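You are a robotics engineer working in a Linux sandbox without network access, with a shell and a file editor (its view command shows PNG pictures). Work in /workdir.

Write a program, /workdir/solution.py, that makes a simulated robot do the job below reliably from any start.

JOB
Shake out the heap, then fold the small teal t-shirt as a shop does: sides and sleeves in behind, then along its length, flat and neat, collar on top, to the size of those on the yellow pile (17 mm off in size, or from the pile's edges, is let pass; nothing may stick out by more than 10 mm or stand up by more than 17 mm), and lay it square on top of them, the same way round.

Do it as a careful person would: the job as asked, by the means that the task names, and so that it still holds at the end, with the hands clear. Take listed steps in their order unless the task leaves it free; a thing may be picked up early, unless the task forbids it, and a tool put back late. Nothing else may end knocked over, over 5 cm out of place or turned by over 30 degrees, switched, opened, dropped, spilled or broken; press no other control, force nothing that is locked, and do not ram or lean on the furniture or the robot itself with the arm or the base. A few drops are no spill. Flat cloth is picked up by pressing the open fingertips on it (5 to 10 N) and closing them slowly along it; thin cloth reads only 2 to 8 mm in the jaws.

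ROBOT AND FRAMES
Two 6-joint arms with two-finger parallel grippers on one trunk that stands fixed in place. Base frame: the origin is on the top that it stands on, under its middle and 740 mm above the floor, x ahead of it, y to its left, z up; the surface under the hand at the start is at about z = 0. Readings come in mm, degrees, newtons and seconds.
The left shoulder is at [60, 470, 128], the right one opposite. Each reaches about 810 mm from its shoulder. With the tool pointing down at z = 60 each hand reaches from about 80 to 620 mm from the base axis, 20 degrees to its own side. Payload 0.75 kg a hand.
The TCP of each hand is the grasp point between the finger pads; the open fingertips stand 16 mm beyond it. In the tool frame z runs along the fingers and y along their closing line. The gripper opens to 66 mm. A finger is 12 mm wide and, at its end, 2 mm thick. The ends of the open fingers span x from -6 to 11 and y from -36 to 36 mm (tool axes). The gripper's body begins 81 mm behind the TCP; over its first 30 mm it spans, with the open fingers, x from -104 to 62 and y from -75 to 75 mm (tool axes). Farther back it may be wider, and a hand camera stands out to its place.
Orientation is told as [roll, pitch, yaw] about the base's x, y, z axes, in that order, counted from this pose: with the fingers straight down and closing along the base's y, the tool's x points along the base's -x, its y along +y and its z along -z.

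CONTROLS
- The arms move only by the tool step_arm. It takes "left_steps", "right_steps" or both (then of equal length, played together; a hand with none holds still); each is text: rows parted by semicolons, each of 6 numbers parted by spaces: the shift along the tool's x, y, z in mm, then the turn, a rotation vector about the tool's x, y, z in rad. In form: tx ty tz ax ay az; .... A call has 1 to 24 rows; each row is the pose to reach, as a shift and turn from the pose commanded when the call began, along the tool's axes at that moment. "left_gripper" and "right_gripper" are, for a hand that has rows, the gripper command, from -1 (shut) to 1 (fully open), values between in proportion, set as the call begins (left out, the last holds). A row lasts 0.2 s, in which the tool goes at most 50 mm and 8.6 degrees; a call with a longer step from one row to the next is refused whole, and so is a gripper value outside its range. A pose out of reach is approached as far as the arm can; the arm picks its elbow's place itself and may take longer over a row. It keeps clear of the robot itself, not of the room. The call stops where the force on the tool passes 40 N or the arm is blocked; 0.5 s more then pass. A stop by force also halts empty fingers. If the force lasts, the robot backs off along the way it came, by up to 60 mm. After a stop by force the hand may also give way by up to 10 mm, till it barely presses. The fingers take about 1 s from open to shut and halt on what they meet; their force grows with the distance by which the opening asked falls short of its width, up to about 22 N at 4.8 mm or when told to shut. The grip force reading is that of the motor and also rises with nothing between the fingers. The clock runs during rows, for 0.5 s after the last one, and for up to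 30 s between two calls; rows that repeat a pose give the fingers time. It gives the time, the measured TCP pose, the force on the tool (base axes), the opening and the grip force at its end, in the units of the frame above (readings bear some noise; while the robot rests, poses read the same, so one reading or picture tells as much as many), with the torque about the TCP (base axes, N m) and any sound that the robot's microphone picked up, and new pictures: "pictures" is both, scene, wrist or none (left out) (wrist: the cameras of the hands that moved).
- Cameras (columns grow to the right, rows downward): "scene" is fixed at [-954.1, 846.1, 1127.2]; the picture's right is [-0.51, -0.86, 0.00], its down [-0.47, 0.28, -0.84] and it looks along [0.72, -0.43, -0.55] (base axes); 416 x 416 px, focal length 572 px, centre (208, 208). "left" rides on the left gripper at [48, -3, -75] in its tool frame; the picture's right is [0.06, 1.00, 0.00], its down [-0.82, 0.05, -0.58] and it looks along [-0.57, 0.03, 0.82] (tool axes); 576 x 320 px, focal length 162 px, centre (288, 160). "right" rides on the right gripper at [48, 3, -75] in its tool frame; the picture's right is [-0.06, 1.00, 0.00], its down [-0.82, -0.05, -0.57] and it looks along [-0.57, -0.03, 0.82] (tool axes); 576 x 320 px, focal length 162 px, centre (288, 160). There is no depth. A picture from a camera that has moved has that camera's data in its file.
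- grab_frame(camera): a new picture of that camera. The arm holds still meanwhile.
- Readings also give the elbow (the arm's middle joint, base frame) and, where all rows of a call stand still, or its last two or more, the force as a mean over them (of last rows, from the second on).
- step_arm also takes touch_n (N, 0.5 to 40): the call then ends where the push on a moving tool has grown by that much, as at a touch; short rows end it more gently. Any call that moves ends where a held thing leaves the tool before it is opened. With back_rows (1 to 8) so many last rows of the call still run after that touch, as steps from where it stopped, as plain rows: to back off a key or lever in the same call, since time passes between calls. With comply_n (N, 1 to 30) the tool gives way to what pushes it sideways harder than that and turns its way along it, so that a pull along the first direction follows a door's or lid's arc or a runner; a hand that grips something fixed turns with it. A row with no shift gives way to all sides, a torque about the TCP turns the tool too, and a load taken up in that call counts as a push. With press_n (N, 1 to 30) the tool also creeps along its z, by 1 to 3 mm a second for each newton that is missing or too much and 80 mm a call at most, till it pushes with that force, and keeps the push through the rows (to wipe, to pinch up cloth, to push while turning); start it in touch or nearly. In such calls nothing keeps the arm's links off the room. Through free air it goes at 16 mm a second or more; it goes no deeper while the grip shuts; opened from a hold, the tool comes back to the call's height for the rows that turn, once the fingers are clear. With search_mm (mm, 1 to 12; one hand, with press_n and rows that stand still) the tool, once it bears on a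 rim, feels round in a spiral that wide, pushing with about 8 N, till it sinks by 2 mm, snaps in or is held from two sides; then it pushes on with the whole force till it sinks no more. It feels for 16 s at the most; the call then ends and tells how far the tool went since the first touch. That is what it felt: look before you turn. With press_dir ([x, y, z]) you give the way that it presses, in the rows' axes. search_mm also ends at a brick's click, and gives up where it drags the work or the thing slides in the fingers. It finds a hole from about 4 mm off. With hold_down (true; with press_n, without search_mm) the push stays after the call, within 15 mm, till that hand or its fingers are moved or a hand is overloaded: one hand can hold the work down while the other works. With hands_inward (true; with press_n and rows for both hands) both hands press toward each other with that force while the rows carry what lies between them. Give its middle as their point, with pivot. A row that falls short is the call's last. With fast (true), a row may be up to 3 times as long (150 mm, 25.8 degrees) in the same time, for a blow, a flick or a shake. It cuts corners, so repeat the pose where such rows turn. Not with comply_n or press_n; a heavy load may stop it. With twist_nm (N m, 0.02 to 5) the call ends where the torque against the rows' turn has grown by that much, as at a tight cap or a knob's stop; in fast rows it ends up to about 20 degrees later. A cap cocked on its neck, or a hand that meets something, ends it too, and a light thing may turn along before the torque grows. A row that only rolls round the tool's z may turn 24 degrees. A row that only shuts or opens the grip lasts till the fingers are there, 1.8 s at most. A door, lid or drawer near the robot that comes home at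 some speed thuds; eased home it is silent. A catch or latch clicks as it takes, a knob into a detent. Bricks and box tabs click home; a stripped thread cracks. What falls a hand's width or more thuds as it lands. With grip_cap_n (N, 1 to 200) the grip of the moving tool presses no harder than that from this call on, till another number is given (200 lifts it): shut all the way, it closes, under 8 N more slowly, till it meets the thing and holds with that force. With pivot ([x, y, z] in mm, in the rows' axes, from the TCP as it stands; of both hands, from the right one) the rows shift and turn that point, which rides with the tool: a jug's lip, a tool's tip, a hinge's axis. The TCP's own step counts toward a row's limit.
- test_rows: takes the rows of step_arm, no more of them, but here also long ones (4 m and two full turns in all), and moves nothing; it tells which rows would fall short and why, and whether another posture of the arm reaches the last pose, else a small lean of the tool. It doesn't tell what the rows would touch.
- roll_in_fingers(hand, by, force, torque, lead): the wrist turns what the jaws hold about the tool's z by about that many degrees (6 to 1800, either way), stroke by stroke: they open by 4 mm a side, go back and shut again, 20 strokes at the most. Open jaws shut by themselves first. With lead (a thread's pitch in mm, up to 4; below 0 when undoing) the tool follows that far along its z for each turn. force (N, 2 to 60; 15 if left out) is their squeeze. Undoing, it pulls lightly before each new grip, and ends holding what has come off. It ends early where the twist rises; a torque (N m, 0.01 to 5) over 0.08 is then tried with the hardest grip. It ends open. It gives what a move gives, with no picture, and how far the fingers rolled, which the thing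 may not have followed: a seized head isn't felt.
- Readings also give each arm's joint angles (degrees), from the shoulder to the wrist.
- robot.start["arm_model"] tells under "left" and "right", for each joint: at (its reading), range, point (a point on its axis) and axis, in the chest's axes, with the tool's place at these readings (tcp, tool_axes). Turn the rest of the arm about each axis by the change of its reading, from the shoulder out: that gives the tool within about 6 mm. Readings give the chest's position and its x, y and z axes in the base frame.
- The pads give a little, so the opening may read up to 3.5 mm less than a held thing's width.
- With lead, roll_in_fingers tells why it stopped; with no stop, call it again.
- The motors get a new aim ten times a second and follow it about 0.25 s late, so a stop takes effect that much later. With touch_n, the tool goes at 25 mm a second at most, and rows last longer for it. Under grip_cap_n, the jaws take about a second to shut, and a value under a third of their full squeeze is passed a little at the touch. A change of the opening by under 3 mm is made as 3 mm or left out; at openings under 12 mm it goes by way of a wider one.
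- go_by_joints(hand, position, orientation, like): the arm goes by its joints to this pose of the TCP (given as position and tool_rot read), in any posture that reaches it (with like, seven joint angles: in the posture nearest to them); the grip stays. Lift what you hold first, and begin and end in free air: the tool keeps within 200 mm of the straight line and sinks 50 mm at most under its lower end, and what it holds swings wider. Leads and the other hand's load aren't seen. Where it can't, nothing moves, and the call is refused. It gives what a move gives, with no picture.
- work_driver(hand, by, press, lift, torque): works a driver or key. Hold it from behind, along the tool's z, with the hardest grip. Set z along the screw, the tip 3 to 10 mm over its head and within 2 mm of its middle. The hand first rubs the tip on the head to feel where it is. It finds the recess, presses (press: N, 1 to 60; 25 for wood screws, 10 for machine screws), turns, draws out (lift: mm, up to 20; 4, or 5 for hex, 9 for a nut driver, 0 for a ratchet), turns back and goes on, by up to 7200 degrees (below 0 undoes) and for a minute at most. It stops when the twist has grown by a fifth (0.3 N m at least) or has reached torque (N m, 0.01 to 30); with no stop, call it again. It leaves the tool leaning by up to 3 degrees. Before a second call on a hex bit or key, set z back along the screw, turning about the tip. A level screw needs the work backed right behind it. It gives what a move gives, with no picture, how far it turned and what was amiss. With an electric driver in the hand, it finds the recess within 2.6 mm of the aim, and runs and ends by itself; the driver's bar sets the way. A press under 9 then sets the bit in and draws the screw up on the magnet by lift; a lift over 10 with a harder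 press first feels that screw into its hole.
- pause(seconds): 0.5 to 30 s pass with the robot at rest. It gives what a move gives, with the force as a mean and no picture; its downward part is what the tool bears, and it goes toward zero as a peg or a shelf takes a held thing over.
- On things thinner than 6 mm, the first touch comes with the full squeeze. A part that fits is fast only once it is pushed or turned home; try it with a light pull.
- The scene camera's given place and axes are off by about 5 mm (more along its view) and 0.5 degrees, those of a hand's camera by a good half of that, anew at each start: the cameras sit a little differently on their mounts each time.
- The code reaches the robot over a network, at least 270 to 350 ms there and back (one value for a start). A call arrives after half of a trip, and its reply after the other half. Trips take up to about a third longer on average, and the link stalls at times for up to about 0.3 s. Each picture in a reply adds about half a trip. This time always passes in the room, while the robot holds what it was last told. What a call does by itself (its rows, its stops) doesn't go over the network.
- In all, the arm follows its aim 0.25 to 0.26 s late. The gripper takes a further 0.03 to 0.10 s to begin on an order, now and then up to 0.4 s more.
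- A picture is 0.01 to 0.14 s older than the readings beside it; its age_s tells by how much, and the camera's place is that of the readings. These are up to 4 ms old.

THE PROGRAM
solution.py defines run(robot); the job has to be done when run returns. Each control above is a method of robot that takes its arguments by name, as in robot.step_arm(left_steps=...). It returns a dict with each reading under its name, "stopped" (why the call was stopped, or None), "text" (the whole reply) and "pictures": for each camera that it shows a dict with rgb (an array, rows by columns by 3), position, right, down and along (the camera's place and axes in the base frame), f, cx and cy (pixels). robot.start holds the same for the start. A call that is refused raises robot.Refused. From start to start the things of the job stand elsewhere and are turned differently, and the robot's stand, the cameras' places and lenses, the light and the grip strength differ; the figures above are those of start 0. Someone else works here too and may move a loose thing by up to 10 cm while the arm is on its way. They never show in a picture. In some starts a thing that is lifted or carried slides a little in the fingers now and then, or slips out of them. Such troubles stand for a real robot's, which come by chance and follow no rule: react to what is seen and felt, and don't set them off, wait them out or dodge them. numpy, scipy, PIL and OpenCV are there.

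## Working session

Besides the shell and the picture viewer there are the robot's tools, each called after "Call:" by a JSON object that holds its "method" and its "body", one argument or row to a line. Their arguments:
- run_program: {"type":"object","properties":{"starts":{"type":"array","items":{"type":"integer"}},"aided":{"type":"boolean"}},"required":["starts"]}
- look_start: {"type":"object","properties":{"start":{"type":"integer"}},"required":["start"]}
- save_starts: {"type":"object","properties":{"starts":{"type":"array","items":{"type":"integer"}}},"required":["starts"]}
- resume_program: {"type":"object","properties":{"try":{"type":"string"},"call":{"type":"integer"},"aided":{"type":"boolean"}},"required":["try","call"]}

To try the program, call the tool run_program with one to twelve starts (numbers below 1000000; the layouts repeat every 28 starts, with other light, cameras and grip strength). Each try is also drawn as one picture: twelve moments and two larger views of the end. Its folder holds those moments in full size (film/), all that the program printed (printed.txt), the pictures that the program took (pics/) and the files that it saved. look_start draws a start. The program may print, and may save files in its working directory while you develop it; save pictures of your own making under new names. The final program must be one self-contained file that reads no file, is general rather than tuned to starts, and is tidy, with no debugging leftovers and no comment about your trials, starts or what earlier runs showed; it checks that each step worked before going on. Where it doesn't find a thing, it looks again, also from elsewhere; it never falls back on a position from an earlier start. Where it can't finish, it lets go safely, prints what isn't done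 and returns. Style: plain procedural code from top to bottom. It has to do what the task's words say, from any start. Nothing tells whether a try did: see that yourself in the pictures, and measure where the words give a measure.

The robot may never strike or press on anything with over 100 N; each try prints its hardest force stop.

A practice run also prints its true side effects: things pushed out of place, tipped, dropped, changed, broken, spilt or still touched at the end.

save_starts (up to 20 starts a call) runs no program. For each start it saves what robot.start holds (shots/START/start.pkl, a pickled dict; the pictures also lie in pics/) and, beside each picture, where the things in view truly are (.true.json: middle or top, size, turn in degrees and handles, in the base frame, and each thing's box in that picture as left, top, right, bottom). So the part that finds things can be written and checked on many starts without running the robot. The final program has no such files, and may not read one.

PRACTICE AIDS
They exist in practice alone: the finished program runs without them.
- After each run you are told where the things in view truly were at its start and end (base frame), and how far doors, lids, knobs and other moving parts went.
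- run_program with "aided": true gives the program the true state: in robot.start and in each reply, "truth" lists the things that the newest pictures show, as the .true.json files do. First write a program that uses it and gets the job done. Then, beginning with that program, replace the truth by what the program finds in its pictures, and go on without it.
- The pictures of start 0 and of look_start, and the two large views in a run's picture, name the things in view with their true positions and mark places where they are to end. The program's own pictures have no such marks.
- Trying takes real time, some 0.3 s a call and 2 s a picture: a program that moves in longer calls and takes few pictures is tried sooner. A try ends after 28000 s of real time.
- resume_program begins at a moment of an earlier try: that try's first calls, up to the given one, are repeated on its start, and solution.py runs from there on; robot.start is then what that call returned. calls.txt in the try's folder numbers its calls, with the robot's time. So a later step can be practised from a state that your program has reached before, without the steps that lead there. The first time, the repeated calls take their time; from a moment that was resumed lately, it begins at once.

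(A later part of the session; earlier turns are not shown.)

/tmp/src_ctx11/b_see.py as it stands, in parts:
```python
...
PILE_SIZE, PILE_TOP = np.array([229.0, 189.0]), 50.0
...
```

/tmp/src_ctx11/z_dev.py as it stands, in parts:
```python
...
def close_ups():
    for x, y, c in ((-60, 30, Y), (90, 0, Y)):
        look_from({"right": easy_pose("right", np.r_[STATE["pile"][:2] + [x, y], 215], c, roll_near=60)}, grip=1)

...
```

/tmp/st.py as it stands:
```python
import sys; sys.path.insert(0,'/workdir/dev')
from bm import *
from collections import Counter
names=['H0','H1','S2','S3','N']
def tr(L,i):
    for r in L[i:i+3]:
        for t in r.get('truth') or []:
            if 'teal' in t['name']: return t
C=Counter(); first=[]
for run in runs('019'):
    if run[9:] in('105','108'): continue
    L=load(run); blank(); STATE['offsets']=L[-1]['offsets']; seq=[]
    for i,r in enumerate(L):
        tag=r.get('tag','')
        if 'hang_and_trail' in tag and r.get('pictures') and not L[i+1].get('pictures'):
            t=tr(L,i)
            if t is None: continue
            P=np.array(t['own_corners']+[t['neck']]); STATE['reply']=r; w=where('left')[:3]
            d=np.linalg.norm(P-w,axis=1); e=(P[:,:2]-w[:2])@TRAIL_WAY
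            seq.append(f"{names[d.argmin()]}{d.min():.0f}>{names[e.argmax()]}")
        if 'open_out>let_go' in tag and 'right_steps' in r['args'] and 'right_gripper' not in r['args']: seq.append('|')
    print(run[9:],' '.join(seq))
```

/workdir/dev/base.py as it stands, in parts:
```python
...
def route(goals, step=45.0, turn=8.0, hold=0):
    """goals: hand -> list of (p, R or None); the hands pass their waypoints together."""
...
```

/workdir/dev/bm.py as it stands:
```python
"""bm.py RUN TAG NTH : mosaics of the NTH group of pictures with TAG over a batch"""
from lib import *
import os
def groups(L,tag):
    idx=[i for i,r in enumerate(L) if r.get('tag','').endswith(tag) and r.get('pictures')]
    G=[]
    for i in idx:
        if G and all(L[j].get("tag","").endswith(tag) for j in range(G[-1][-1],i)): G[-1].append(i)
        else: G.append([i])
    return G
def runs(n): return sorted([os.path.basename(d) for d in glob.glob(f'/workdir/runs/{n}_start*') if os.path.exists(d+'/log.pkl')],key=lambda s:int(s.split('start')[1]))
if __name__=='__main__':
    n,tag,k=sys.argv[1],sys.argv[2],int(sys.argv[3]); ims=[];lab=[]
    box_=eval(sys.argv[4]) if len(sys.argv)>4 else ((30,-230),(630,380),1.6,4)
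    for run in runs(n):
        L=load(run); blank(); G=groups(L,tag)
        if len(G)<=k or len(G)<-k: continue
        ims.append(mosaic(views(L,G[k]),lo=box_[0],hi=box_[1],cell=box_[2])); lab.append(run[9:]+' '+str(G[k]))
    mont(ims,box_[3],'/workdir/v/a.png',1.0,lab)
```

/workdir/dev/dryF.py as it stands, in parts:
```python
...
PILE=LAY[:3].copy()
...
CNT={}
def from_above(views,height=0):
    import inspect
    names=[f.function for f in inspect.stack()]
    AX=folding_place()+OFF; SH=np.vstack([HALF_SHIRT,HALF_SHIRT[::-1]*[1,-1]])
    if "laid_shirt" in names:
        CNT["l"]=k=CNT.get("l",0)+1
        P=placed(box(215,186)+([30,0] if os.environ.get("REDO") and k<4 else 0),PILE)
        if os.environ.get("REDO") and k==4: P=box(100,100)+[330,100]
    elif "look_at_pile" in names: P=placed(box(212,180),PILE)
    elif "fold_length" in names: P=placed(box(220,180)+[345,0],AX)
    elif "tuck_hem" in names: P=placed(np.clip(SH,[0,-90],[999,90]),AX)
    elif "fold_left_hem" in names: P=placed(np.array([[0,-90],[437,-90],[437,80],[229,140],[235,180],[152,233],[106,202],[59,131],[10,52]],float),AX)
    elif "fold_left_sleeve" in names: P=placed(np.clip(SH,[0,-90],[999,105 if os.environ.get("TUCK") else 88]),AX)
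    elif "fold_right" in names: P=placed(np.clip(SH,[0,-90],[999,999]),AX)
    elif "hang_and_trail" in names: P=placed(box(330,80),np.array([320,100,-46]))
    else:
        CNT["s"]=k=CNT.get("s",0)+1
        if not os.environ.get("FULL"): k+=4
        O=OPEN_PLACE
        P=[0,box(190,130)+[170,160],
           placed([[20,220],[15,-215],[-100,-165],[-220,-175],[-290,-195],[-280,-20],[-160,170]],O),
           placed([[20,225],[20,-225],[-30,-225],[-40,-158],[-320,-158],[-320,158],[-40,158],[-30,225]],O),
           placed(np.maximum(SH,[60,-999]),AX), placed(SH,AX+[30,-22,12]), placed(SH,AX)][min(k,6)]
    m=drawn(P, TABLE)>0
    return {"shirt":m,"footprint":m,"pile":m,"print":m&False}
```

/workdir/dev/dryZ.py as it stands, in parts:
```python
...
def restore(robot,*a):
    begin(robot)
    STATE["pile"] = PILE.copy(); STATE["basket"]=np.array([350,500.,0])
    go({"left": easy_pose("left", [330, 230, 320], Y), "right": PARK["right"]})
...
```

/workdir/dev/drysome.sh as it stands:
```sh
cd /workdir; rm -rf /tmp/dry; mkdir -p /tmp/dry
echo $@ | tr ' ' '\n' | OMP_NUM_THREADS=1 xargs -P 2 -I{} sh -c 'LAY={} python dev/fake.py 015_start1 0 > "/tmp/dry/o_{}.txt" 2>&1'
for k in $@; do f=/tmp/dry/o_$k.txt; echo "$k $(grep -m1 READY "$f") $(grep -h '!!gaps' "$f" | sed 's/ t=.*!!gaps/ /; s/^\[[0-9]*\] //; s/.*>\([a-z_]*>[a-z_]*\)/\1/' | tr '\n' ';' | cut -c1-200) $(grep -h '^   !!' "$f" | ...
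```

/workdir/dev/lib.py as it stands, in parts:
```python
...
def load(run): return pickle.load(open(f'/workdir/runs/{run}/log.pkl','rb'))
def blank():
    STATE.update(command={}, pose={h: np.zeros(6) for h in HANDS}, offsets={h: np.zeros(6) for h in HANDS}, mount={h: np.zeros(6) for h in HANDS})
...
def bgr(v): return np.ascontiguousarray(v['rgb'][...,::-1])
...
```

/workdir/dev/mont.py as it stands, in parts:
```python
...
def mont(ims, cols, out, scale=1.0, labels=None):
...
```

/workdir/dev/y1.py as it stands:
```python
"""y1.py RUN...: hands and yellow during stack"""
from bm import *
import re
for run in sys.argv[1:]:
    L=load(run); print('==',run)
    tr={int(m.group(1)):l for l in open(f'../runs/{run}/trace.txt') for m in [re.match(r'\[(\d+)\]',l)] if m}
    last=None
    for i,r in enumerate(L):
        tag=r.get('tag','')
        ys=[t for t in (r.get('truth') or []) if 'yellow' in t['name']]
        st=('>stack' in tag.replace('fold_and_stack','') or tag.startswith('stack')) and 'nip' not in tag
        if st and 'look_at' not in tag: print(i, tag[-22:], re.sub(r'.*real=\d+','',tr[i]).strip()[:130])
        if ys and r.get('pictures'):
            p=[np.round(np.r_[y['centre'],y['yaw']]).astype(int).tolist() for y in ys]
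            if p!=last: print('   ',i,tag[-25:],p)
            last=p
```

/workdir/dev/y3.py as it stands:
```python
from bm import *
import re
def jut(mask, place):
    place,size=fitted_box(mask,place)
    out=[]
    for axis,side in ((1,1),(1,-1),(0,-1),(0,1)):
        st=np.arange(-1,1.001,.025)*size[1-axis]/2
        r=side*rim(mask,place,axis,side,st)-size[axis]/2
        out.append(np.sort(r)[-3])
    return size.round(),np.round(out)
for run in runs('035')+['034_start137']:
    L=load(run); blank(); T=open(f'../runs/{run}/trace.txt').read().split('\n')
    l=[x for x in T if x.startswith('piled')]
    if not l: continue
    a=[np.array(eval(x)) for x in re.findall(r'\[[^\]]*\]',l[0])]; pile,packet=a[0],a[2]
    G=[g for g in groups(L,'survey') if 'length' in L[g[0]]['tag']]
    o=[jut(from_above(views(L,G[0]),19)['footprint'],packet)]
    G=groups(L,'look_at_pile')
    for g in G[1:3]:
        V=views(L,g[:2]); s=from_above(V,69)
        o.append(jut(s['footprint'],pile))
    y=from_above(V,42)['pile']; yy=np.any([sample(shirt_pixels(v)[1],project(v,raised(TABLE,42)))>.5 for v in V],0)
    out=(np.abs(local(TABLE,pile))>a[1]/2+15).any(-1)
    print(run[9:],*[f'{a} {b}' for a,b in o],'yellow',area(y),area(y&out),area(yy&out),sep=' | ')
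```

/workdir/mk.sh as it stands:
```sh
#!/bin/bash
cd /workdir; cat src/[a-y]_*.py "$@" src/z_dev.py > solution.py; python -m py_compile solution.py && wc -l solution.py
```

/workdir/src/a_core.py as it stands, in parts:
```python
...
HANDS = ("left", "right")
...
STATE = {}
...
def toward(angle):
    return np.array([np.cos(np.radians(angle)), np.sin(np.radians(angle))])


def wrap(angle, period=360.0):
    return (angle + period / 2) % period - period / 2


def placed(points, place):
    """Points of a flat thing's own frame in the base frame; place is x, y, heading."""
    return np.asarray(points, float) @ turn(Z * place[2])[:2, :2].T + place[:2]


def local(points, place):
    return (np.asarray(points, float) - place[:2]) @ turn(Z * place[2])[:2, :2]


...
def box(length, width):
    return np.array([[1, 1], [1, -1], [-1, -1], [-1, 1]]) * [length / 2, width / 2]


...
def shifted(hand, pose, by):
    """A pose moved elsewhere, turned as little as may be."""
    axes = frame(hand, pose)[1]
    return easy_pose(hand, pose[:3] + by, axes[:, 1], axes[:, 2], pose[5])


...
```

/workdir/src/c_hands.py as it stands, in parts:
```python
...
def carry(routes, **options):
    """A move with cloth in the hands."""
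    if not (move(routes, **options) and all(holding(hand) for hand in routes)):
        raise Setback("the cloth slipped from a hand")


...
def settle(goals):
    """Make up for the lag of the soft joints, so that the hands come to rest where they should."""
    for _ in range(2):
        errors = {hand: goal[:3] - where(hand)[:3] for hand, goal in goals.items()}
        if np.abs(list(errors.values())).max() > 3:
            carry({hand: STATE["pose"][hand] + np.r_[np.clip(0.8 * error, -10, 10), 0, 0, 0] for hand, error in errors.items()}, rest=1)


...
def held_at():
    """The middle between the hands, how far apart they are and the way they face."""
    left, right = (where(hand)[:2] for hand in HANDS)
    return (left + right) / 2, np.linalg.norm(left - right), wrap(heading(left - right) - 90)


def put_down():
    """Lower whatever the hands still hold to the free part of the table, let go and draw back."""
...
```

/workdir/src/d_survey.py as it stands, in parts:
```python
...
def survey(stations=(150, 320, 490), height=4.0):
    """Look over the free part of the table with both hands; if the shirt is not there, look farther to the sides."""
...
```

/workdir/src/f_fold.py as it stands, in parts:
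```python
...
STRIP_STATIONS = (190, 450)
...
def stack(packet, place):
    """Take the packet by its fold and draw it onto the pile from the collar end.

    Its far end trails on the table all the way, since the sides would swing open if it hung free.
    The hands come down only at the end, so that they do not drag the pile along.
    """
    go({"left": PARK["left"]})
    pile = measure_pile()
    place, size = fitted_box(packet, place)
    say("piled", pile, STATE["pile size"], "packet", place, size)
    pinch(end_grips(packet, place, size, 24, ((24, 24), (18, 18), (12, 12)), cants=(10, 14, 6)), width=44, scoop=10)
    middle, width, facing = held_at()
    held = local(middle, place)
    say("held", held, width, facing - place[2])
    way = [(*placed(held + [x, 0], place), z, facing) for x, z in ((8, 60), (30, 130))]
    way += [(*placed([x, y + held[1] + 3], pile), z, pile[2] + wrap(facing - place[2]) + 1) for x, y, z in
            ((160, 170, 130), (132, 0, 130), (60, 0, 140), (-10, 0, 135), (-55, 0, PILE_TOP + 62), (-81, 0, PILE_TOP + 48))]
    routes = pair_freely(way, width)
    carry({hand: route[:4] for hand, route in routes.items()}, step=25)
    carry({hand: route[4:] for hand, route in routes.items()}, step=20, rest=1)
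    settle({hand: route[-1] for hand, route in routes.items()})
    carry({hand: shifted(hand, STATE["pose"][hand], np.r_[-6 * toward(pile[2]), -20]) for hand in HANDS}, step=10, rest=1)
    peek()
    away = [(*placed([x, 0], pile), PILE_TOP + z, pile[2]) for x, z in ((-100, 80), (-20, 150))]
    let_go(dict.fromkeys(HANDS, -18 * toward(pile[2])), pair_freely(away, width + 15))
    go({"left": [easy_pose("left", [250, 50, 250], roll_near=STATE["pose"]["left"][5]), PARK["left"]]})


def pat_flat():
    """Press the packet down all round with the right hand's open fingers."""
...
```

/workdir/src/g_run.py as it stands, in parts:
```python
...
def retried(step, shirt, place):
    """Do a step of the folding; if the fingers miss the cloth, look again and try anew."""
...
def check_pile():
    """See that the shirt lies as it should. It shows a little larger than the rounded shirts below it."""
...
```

```bash
cd /workdir; python - <<'E'
s=open('dev/dryF.py').read()
a=s.index('    if "laid_shirt"'); b=s.index('    elif "fold_length"')
s=s[:a]+'''    if "check_pile" in names or "clear_pile" in names:
        if height>50: CNT["l"]=CNT.get("l",0)+1
        k=CNT["l"]
        P=placed(box(217,186)+([30,0] if os.environ.get("REDO") and k<3 else 0),PILE)
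        if os.environ.get("REDO") and k==3: P=box(100,100)+[330,100]
    elif "measure_pile" in names: P=placed(box(212,176),PILE)
'''+s[b:]
s=s.replace('''"print":m&False}''','''"print":m&("fold_length" in names)}''')
open('dev/dryF.py','w').write(s)
E
./mk.sh dev/dryF.py; time bash dev/drysome.sh 0 3 7 9 12 15 19 22 26; grep -E "fold_length>pinch |top held|>stack |stack>settle|laid|shirt is" /tmp/dry/o_15.txt | cut -c1-200
```

```text
1609 solution.py
0 READY [143.8, 154.6, -20.4]   
3 READY [143.8, 154.6, -20.4]   
7 READY [144.3, 146.6, -20.2]   
9 READY [143.9, 140.6, -20.0]   
12 READY [144.3, 167.6, -20.9]  {'arms': (array([ 377., -131.,  148.]), 12)};{'arms': (array([ 110., -275.,  183.]), 15)}; 
15 READY [143.8, 154.6, -20.4] stack>settle  10 15 65 ;retried>stack  10 7 45 ;stack>peek  10 7 45 ;stack>let_go  10 7 45 ;stack>let_go  10 2 54 ; {'arms': (array([   3., -269.,  114.]), 10)};{'arms': (array([   3., -269.,  112.]), 10)};{'arms': (array([  -3., -269.,   92.]), 10)}; 
19 READY [144.1, 143.4, -20.1]   
22 READY [143.8, 160.6, -20.6] stack>let_go  23 9 77 ;  
26 READY [144.4, 148.8, -20.1]   
The shirt is folded and lies on the pile.
[57] do_job>fold_and_stack>retried>fold_length>pinch t=121.4 real=7 l:[179, 205, 133, 24, -14, 40] F[-1, 0, 0] o50.0 g0 r:[138, 78, 133, 17, -8, 5] F[0, 0, 0] o50.0 g0 
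top held [-182.4, -6.0] 130.8 2.7 end [228.3, -6.0]
[70] do_job>fold_and_stack>retried>stack t=147.4 real=8 l:[330, 400, 283, 0, 0, 0] F[-1, 0, 0] o66 g0 
[78] do_job>fold_and_stack>retried>stack t=167.8 real=12 l:[213, -151, 133, 27, -11, 15] F[-1, 0, 0] o3.0 g0 r:[206, -286, 133, 1, 23, -38] F[0, 0, 0] o3.0 g0 
[79] do_job>fold_and_stack>retried>stack t=172.4 real=12 l:[0, -136, 101, 41, -27, -2] F[-1, 0, 0] o3.0 g0 r:[-6, -270, 101, 9, 33, 25] F[0, 0, 0] o3.0 g0 
[80] do_job>fold_and_stack>retried>stack>settle t=173.6 real=12 l:[1, -136, 99, 41, -27, -2] F[-1, 0, 0] o3.0 g0 r:[-6, -270, 99, 9, 33, 25] F[0, 0, 0] o3.0 g0 !!gaps 10 15 65 
[81] do_job>fold_and_stack>retried>stack t=175.2 real=12 l:[-5, -135, 79, 41, -27, -3] F[-1, 0, 0] o3.0 g0 r:[-12, -270, 79, 10, 33, 27] F[0, 0, 0] o3.0 g0 !!gaps 10 7 45 
[86] do_job>fold_and_stack>retried>stack t=185.0 real=14 l:[330, 400, 283, 0, 0, 0] F[-1, 0, 0] o22.0 g0 
laid [0.0, -0.0] 0.4 [218.1, 188.3] wanted [219.3, 192.4] corners [[-1.2, -1.3], [0.1, 2.8], [1.2, 1.3], [-0.1, -2.8]] juts 0.7
real	1m6.295s
user	2m1.690s
sys	0m1.211s
```

```bash
cd /workdir; python - <<'E'
def sub(f,a,b):
    s=open('src/'+f).read(); assert s.count(a)==1,(f,a); open('src/'+f,'w').write(s.replace(a,b))
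sub('f_fold.py','''(-10, 0, 135), (-55, 0, PILE_TOP + 62), (-81, 0, PILE_TOP + 48))]''','''(-10, 0, 135),
             (-55, 0, PILE_TOP + 62), (-81, 0, PILE_TOP + 48), (-87, 0, PILE_TOP + 28))]''')
sub('f_fold.py','''    carry({hand: route[4:] for hand, route in routes.items()}, step=20, rest=1)
    settle({hand: route[-1] for hand, route in routes.items()})
    carry({hand: shifted(hand, STATE["pose"][hand], np.r_[-6 * toward(pile[2]), -20]) for hand in HANDS}, step=10, rest=1)
''','''    carry({hand: route[4:-1] for hand, route in routes.items()}, step=20, rest=1)
    settle({hand: route[-2] for hand, route in routes.items()})
    carry({hand: STATE["pose"][hand] + route[-1] - route[-2] for hand, route in routes.items()}, step=10, rest=1)
''')
E
./mk.sh dev/dryF.py; bash dev/drysome.sh 15 22 12 1 ; grep -E "fold_length>pinch |top held|>stack |stack>settle|stack>let_go|laid|shirt is" /tmp/dry/o_15.txt | cut -c1-200; REDO=1 FULL=1 bash dev/drysome.sh 5 15
```

```text
1610 solution.py
15 READY [143.8, 154.6, -20.4] stack>settle  10 15 65 ;retried>stack  15 7 43 ;stack>peek  15 7 43 ;stack>let_go  15 7 43 ;stack>let_go  11 2 54 ; {'arms': (array([   3., -269.,  114.]), 10)};{'arms': (array([   3., -269.,  112.]), 10)};{'arms': (array([  -1., -270.,   98.]), 13)}; 
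22 READY [143.8, 160.6, -20.6]   
12 READY [144.3, 167.6, -20.9]  {'arms': (array([ 377., -131.,  148.]), 12)};{'arms': (array([ 110., -275.,  183.]), 15)}; 
1 READY [143.8, 158.2, -20.5] stack>let_go  7 15 54 ; {'arms': (array([ 124., -279.,  155.]), 14)};{'arms': (array([  26., -291.,   92.]), 15)};{'arms': (array([  26., -291.,   92.]), 15)}; 
The shirt is folded and lies on the pile.
[57] do_job>fold_and_stack>retried>fold_length>pinch t=121.4 real=11 l:[179, 205, 133, 24, -14, 40] F[-1, 0, 0] o50.0 g0 r:[138, 78, 133, 17, -8, 5] F[0, 0, 0] o50.0 g0 
top held [-182.4, -6.0] 130.8 2.7 end [228.3, -6.0]
[70] do_job>fold_and_stack>retried>stack t=147.4 real=12 l:[330, 400, 283, 0, 0, 0] F[-1, 0, 0] o66 g0 
[78] do_job>fold_and_stack>retried>stack t=167.8 real=18 l:[213, -151, 133, 27, -11, 15] F[-1, 0, 0] o3.0 g0 r:[206, -286, 133, 1, 23, -38] F[0, 0, 0] o3.0 g0 
[79] do_job>fold_and_stack>retried>stack t=172.4 real=18 l:[0, -136, 101, 41, -27, -2] F[-1, 0, 0] o3.0 g0 r:[-6, -270, 101, 9, 33, 25] F[0, 0, 0] o3.0 g0 
[80] do_job>fold_and_stack>retried>stack>settle t=173.6 real=18 l:[1, -136, 99, 41, -27, -2] F[-1, 0, 0] o3.0 g0 r:[-6, -270, 99, 9, 33, 25] F[0, 0, 0] o3.0 g0 !!gaps 10 15 65 
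[81] do_job>fold_and_stack>retried>stack t=175.2 real=18 l:[-5, -135, 79, 41, -27, -3] F[-1, 0, 0] o3.0 g0 r:[-12, -270, 79, 16, 33, 27] F[0, 0, 0] o3.0 g0 !!gaps 15 7 43 
[83] do_job>fold_and_stack>retried>stack>let_go t=177.4 real=20 l:[-5, -135, 79, 41, -27, -3] F[-1, 0, 0] o22.0 g0 r:[-12, -270, 79, 16, 33, 27] F[0, 0, 0] o22.0 g0 !!gaps 15 7 43 
[84] do_job>fold_and_stack>retried>stack>let_go t=178.6 real=20 l:[-23, -134, 88, 42, -26, -4] F[-1, 0, 0] o22.0 g0 r:[-30, -268, 88, 15, 32, 30] F[0, 0, 0] o22.0 g0 !!gaps 11 2 54 
[85] do_job>fold_and_stack>retried>stack>let_go t=181.0 real=20 l:[63, -136, 203, 40, -3, 3] F[-1, 0, 0] o22.0 g0 r:[52, -285, 203, -21, 0, 6] F[0, 0, 0] o22.0 g0 
[86] do_job>fold_and_stack>retried>stack t=185.2 real=20 l:[330, 400, 283, 0, 0, 0] F[-1, 0, 0] o22.0 g0 
laid [0.0, -0.0] 0.4 [218.1, 188.3] wanted [219.3, 192.4] corners [[-1.2, -1.3], [0.1, 2.8], [1.2, 1.3], [-0.1, -2.8]] juts 0.7
5 READY [143.8, 158.2, -20.5]   SETBACK the pile has shifted under the shirt
15 READY [143.8, 154.6, -20.4] retried>stack  16 7 43 ;stack>peek  16 7 43 ;stack>let_go  16 7 43 ;stack>let_go  12 2 53 ;retried>stack  16 7 43 ;stack>peek  16 7 43 ;stack>let_go  16 7 43 ;stack>let_go  12 2 53 ; {'arms': (array([   3., -271.,  114.]), 12)};{'arms': (array([   3., -269.,  112.]), 10)};{'arms': (array([  -1., -270.,   98.]), 14)}; SETBACK the pile has shifted under the shirt
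```

```bash
cd /workdir; cat > dev/r3.py <<'E'

def run(robot):
    restore(robot, "032_start137", 74)
    place = np.array([164.0, 132.5, -21.1])
    shirt = survey(STRIP_STATIONS)["shirt"]
    for step in (fold_left_hem, fold_left_sleeve, tuck_hem, fold_length, stack):
        shirt = retried(step, shirt, place)
    pat_flat()
    close_ups()
    check_pile()
    put_down()
E
./mk.sh dev/r3.py
```

```text
1586 solution.py
```

Call:
{"method": "resume_program", "body": {
  "try": "032_start137",
  "call": 74,
  "aided": true
}}

```text
start 137: the program ran to its end; ended at 386 s after 90 calls; force stops 0; side effects: none; picture: runs/036_start137/film.png
truly, at the start (base frame, mm): small teal t-shirt middle [220.0, 182.0, 37.0], its own corners (two of the hem, then the upper outer ends) [[213.0, 249.0, 1.0], [222.0, 191.0, 2.0], [113.0, 148.0, 1.0], [294.0, 237.0, 1.0]], the middle of its top edge [197.0, 139.0, 7.0], 18% lying open; washing basket middle [390.0, 495.0, 45.0], turned -162.0 degrees; folded yellow t-shirt middle [178.0, -225.0, 39.0], turned -86.0 degrees; folded yellow t-shirt middle [179.0, -220.0, 18.0], turned -89.0 degrees; right ironing board middle [175.0, -222.0, 4.0], turned -87.0 degrees
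truly, at the end (base frame, mm): small teal t-shirt middle [160.0, -233.0, 62.0], its own corners (two of the hem, then the upper outer ends) [[233.0, -237.0, 56.0], [239.0, -246.0, 58.0], [183.0, -282.0, 64.0], [134.0, -182.0, 63.0]], the middle of its top edge [283.0, -232.0, 53.0], 30% lying open; folded yellow t-shirt middle [170.0, -225.0, 39.0], turned -87.0 degrees; folded yellow t-shirt middle [176.0, -220.0, 18.0], turned -89.0 degrees; washing basket middle [390.0, 495.0, 45.0], turned -162.0 degrees; right ironing board middle [175.0, -222.0, 4.0], turned -87.0 degrees
EXC   main(Spy(robot))
    ~~~~^^^^^^^^^^^^
  File "solution.py", line 1505, in run
    check_pile()
    ~~~~~~~~~~^^
  File "solution.py", line 1439, in check_pile
    raise Setback("the folded shirt does not lie square on the pile")
<run_path>.Setback: the folded shirt does not lie square on the pile
```

```bash
cd /workdir/dev; grep -E "fold_length>pinch|^strip|^top held|^MISSED|^folded|^laid|^piled|^held|^left|^right" ../runs/036_start137/trace.txt | sed -E 's/ [a-z_>]*fold_length>pinch/ /; s/t=[0-9.]+ real=[0-9]+//; s/ g[0-9]+//g' | cut -c1-170; python y1.py 036_start137 | cut -c1-170; sed -i "s/'look_at_pile'/'pile_views'/" pk.py; sed -i "s/'look_at_pile'/'pile_views'/" y3.py;  python - <<'E'
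from bm import *
L=load('036_start137'); print([(i,r['tag'][-30:]) for i,r in enumerate(L) if r.get('pictures') and 'tag' in r][-12:])
E
```

```text
left hem 80.8 [111, 169, 209, 217, 184, 115, 100, 93, 87, 84, 86]
left sleeve 80.6 drift [38.4, -10.4]
left [92, 91, 85, 86, 88, 88, 88, 87, 89, 86, 88]
right [-95, -95, -90, -88, -88, -86, -84, -82, -81, -74, -68]
strip [378.0, 50.6, -20.5] [429.8, 175.6]
[30]   l:[219, 180, 127, 23, -15, 45] F[3, -4, 1] o49.9 r:[174, 45, 125, 17, -9, 8] F[-1, -4, 0] o49.5 
[31] >nip  l:[213, 180, 38, 23, -16, 45] F[1, -1, 4] o49.9 r:[169, 50, 31, 18, -9, 7] F[-1, 0, 2] o49.5 
[32] >nip  l:[207, 178, 11, 24, -16, 44] F[1, 0, 4] o49.9 r:[166, 48, 11, 18, -9, 7] F[0, 1, 2] o49.7 
[33] >nip  l:[207, 179, 7, 23, -16, 44] F[-6, 14, 19] o50.8 r:[166, 49, 9, 18, -9, 7] F[-2, -7, 12] o49.5 
[34] >nip  l:[215, 178, 8, 23, -16, 44] F[-4, 3, 0] o49.9 r:[166, 49, 9, 18, -9, 7] F[-2, 1, 8] o49.5 
[35] >nip  l:[215, 177, 7, 23, -16, 44] F[-7, 15, 17] o50.8 r:[166, 48, 9, 18, -9, 7] F[-4, -3, 4] o49.9 
[36] >nip  l:[215, 177, 7, 23, -16, 44] F[-3, 3, 0] o50.2 r:[167, 48, 9, 18, -9, 7] F[-5, 2, 9] o49.9 
[37] >nip  l:[239, 165, 7, 24, -16, 44] F[-3, 4, 9] o1.8 r:[201, 39, 9, 18, -9, 7] F[-1, 7, 10] o3.1 
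top held [-165.9, -7.4] 131.3 3.9 end [217.9, -8.2]
folded [217.8, 192.7] print 7512.0 juts 5.3
piled [166.2, -227.2, 3.1] [213.9, 172.7] packet [504.8, 7.9, -21.3] [217.8, 192.7]
held [-87.1, 0.7] 131.9 -4.9
laid [-2.7, -6.6] -3.5 [217.0, 197.1] wanted [218.9, 186.7] corners [[2.1, -8.1], [-9.8, -18.1], [-7.5, -5.0], [4.4, 5.0]] juts 5.6
== 036_start137
    0  [[178, -225, 39, -86], [179, -220, 18, -89]]
45 retried>stack l:[332, 401, 279, 0, 0, 0] F[6, -1, 3] o66.0 g0
46 easure_pile>pile_views r:[93, -214, 270, 0, -1, 82] F[2, 5, 3] o65.6 g0
47 easure_pile>pile_views r:[192, -251, 270, 0, -1, 59] F[1, 0, 1] o65.6 g0
48 retried>stack>pinch l:[434, 116, 127, 20, -20, 62] F[-5, 5, -1] o44.0 g0 r:[380, -21, 128, 20, -5, -14] F[-4, -4, 0] o43.6 g0
53 retried>stack l:[299, -148, 120, 32, 0, 19] F[-4, 12, -3] o4.6 g33 r:[303, -279, 122, 11, 13, -50] F[5, 4, 0] o3.7 g33
54 retried>stack l:[90, -159, 79, 46, -11, 2] F[2, -9, -2] o4.4 g33 r:[90, -293, 91, -14, 11, -9] F[2, 4, 1] o3.5 g33
55 retried>stack>settle l:[87, -159, 80, 45, -10, 1] F[0, 0, -4] o4.4 g33 r:[84, -296, 94, -15, 11, -9] F[1, 1, -4] o3.5 g33
56 retried>stack>settle l:[85, -161, 89, 45, -10, 2] F[0, 0, -5] o4.4 g33 r:[84, -295, 97, -15, 11, -9] F[0, 1, -4] o3.5 g34
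57 retried>stack l:[78, -163, 88, 47, -18, 3] F[-2, 6, 1] o4.4 g33 r:[79, -292, 82, -10, 23, -8] F[1, 1, 2] o3.5 g33
58 retried>stack>peek l:[78, -163, 88, 47, -18, 3] F[-2, 6, 0] o4.4 g34 r:[79, -292, 82, -10, 23, -8] F[0, 1, 2] o3.5 g33
    58 retried>stack>peek [[170, -225, 39, -87], [176, -220, 18, -89]]
59 retried>stack>let_go l:[78, -163, 89, 47, -18, 3] F[0, 1, 2] o22.4 g0 r:[79, -292, 82, -9, 23, -8] F[-1, -1, 2] o21.6 g0
60 retried>stack>let_go l:[59, -163, 86, 46, -17, 1] F[0, 1, -2] o22.4 g0 r:[61, -298, 86, -11, 24, -2] F[0, 0, -5] o21.6 g0
61 retried>stack>let_go l:[144, -152, 191, 33, 1, 4] F[-1, 12, -4] o22.4 g0 r:[155, -304, 192, -19, 7, -32] F[-2, -3, -3] o21.6 g0
62 retried>stack l:[333, 397, 274, 0, 0, 0] F[5, -1, 3] o22.4 g0
[(28, 'etried>fold_left_sleeve>survey'), (29, 'etried>fold_left_sleeve>survey'), (39, 'retried>fold_length>peek'), (43, 'retried>fold_length>survey'), (44, 'retried>fold_length>survey'), (46, '>stack>measure_pile>pile_views'), (47, '>stack>measure_pile>pile_views'), (58, 'retried>stack>peek'), (87, 'close_ups'), (88, 'close_ups'), (89, 'check_pile>pile_views'), (90, 'check_pile>pile_views')]
```

```bash
cd /workdir/dev; cat > y5.py <<'E'
from bm import *
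import re
for run in ['033_start137','034_start137','036_start137']+runs('035'):
    try: L=load(run)
    except Exception: continue
    blank(); T=open(f'../runs/{run}/trace.txt').read().split('\n')
    l=[x for x in T if x.startswith('piled')]
    if not l: continue
    a=[np.array(eval(x)) for x in re.findall(r'\[[^\]]*\]',l[0])]; pile,packet=a[0],a[2]
    N=[i for i,r in enumerate(L) if r.get('tag','').endswith('stack>pinch>nip')]
    N=[i for k,i in enumerate(N) if i-N[0]==k]
    def at(i):
        STATE['offsets']=L[i]['offsets']; STATE['reply']=L[i]
        m,w,f=held_at(); return np.r_[local(m,packet),wrap(f-packet[2])].round(1)
    def Y(idx):
        for i in idx:
            y=sorted([t for t in L[i].get('truth') or [] if 'yellow' in t['name']],key=lambda t:-t['centre'][2])
            if len(y)==2 and L[i].get('pictures'): return [np.r_[local(t['centre'][:2],pile),t['yaw']] for t in y]
    before=Y(range(N[0],0,-1)); P=[i for i in range(N[-1],len(L)) if L[i].get('tag','').endswith('stack>peek')]
    after=Y(range(P[1] if len(P)>1 and P[1]-P[0]<6 else P[0],len(L)))
    laid=[x for x in T if x.startswith('laid')]
    print(run,'land',at(N[1]),'shut',at(N[-1]),'op',L[N[-1]]['left_opening'],L[N[-1]]['right_opening'],'moved',*[(b-a).round() for a,b in zip(before,after)],laid[0][:24] if laid else '', 'pile',pile)
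E
python y5.py
```

```text
034_start137 land [-107.7   -1.8   -1. ] shut [-82.1  -3.1   0.4] op 4.0 5.3 moved [-5.  0.  0.] [-2.  0.  0.] laid [-9.7, -9.8] -4.2 [ pile [ 166.1 -227.3    3.5]
036_start137 land [-105.7    0.7    0.1] shut [-87.    0.7  -4.9] op 5.3 4.2 moved [-8.  0. -1.] [-3.  0.  0.] laid [-2.7, -6.6] -3.5 [ pile [ 166.2 -227.2    3.1]
035_start148 land [-108.1    1.7    0.1] shut [-92.3   1.4  -3.3] op 4.3 6.5 moved [-0.  1.  0.] [0. 0. 1.] laid [6.0, -5.3] -0.2 [2 pile [ 149.  -246.5  -19.8]
035_start150 land [-106.7    0.7   -0.2] shut [-78.5   0.4  -0.9] op 4.0 5.4 moved [-1. -0.  0.] [-1. -0.  0.] laid [-5.0, -7.7] 0.9 [2 pile [ 115.  -241.7   -6. ]
035_start151 land [-105.5    2.5    2.2] shut [-84.3   1.9  -2.2] op 4.7 5.9 moved [-1. -0.  0.] [0. 0. 0.]  pile [ 144.9 -229.7  -13.3]
035_start152 land [-107.2    0.4    1.4] shut [-76.5   1.6   3.8] op 5.5 4.9 moved [-14.   0.   3.] [-7. -1.  1.] laid [-2.4, 4.7] 3.6 [20 pile [ 192.1 -232.1  -20.1]
035_start153 land [-106.8   -0.     0.3] shut [-78.9  -0.8   0.5] op 4.3 5.1 moved [-1. -0.  0.] [0. 0. 0.] laid [-6.3, -2.7] 1.7 [2 pile [ 170.2 -198.5   -4.5]
035_start154 land [-104.6    3.6    0.3] shut [-84.7   2.2   1.9] op 6.3 4.6 moved [-3. -0.  1.] [-2. -0.  0.] laid [-5.1, 5.0] 3.9 [22 pile [ 152.2 -193.8   -1.9]
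035_start156 land [-112.5   -1.5   -0. ] shut [-85.4  -1.   -3.1] op 5.0 2.5 moved [-13.  -0.   2.] [-5.  1.  1.] laid [2.9, -1.3] 2.6 [22 pile [ 103.6 -235.3    3.9]
035_start157 land [-102.5   -0.3    2.3] shut [-72.7   0.7   1.6] op 3.1 5.2 moved [-3. -0.  1.] [-2. -0.  0.]  pile [ 127.9 -253.6   -8.9]
035_start158 land [-103.1   -1.5    2.3] shut [-74.9  -0.1   0.5] op 5.6 6.2 moved [0. 0. 0.] [0. 0. 0.] laid [-4.8, -3.1] 1.6 [2 pile [ 169.3 -228.4  -14.8]
035_start159 land [-107.4   -0.7    0.9] shut [-82.9  -0.2  -2.1] op 5.7 2.2 moved [-41.   1.   8.] [-20.  -0.   4.] laid [-3.0, 2.7] 4.2 [19 pile [ 190.  -242.2  -11.8]
```

```bash
cd /workdir/dev; python - <<'E'
from bm import *
ims=[];lab=[]
for run,idx in (('035_start159',(161,165)),('035_start156',(182,186)),('035_start148',(150,154))):
    L=load(run)
    for i in idx:
        for k,p in L[i]['pictures'].items():
            im=np.clip(bgr(p)*1.3,0,255).astype(np.uint8)
            if k=='scene': im=cv2.resize(im[120:300,200:416],(384,320),interpolation=cv2.INTER_CUBIC); im=np.pad(im,((0,0),(0,192),(0,0)))
            ims.append(im); lab.append(f'{run[9:]} {i} {k}')
mont(ims,3,'/workdir/v/a.png',0.85,lab)
E
```

```text
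(no output)
```

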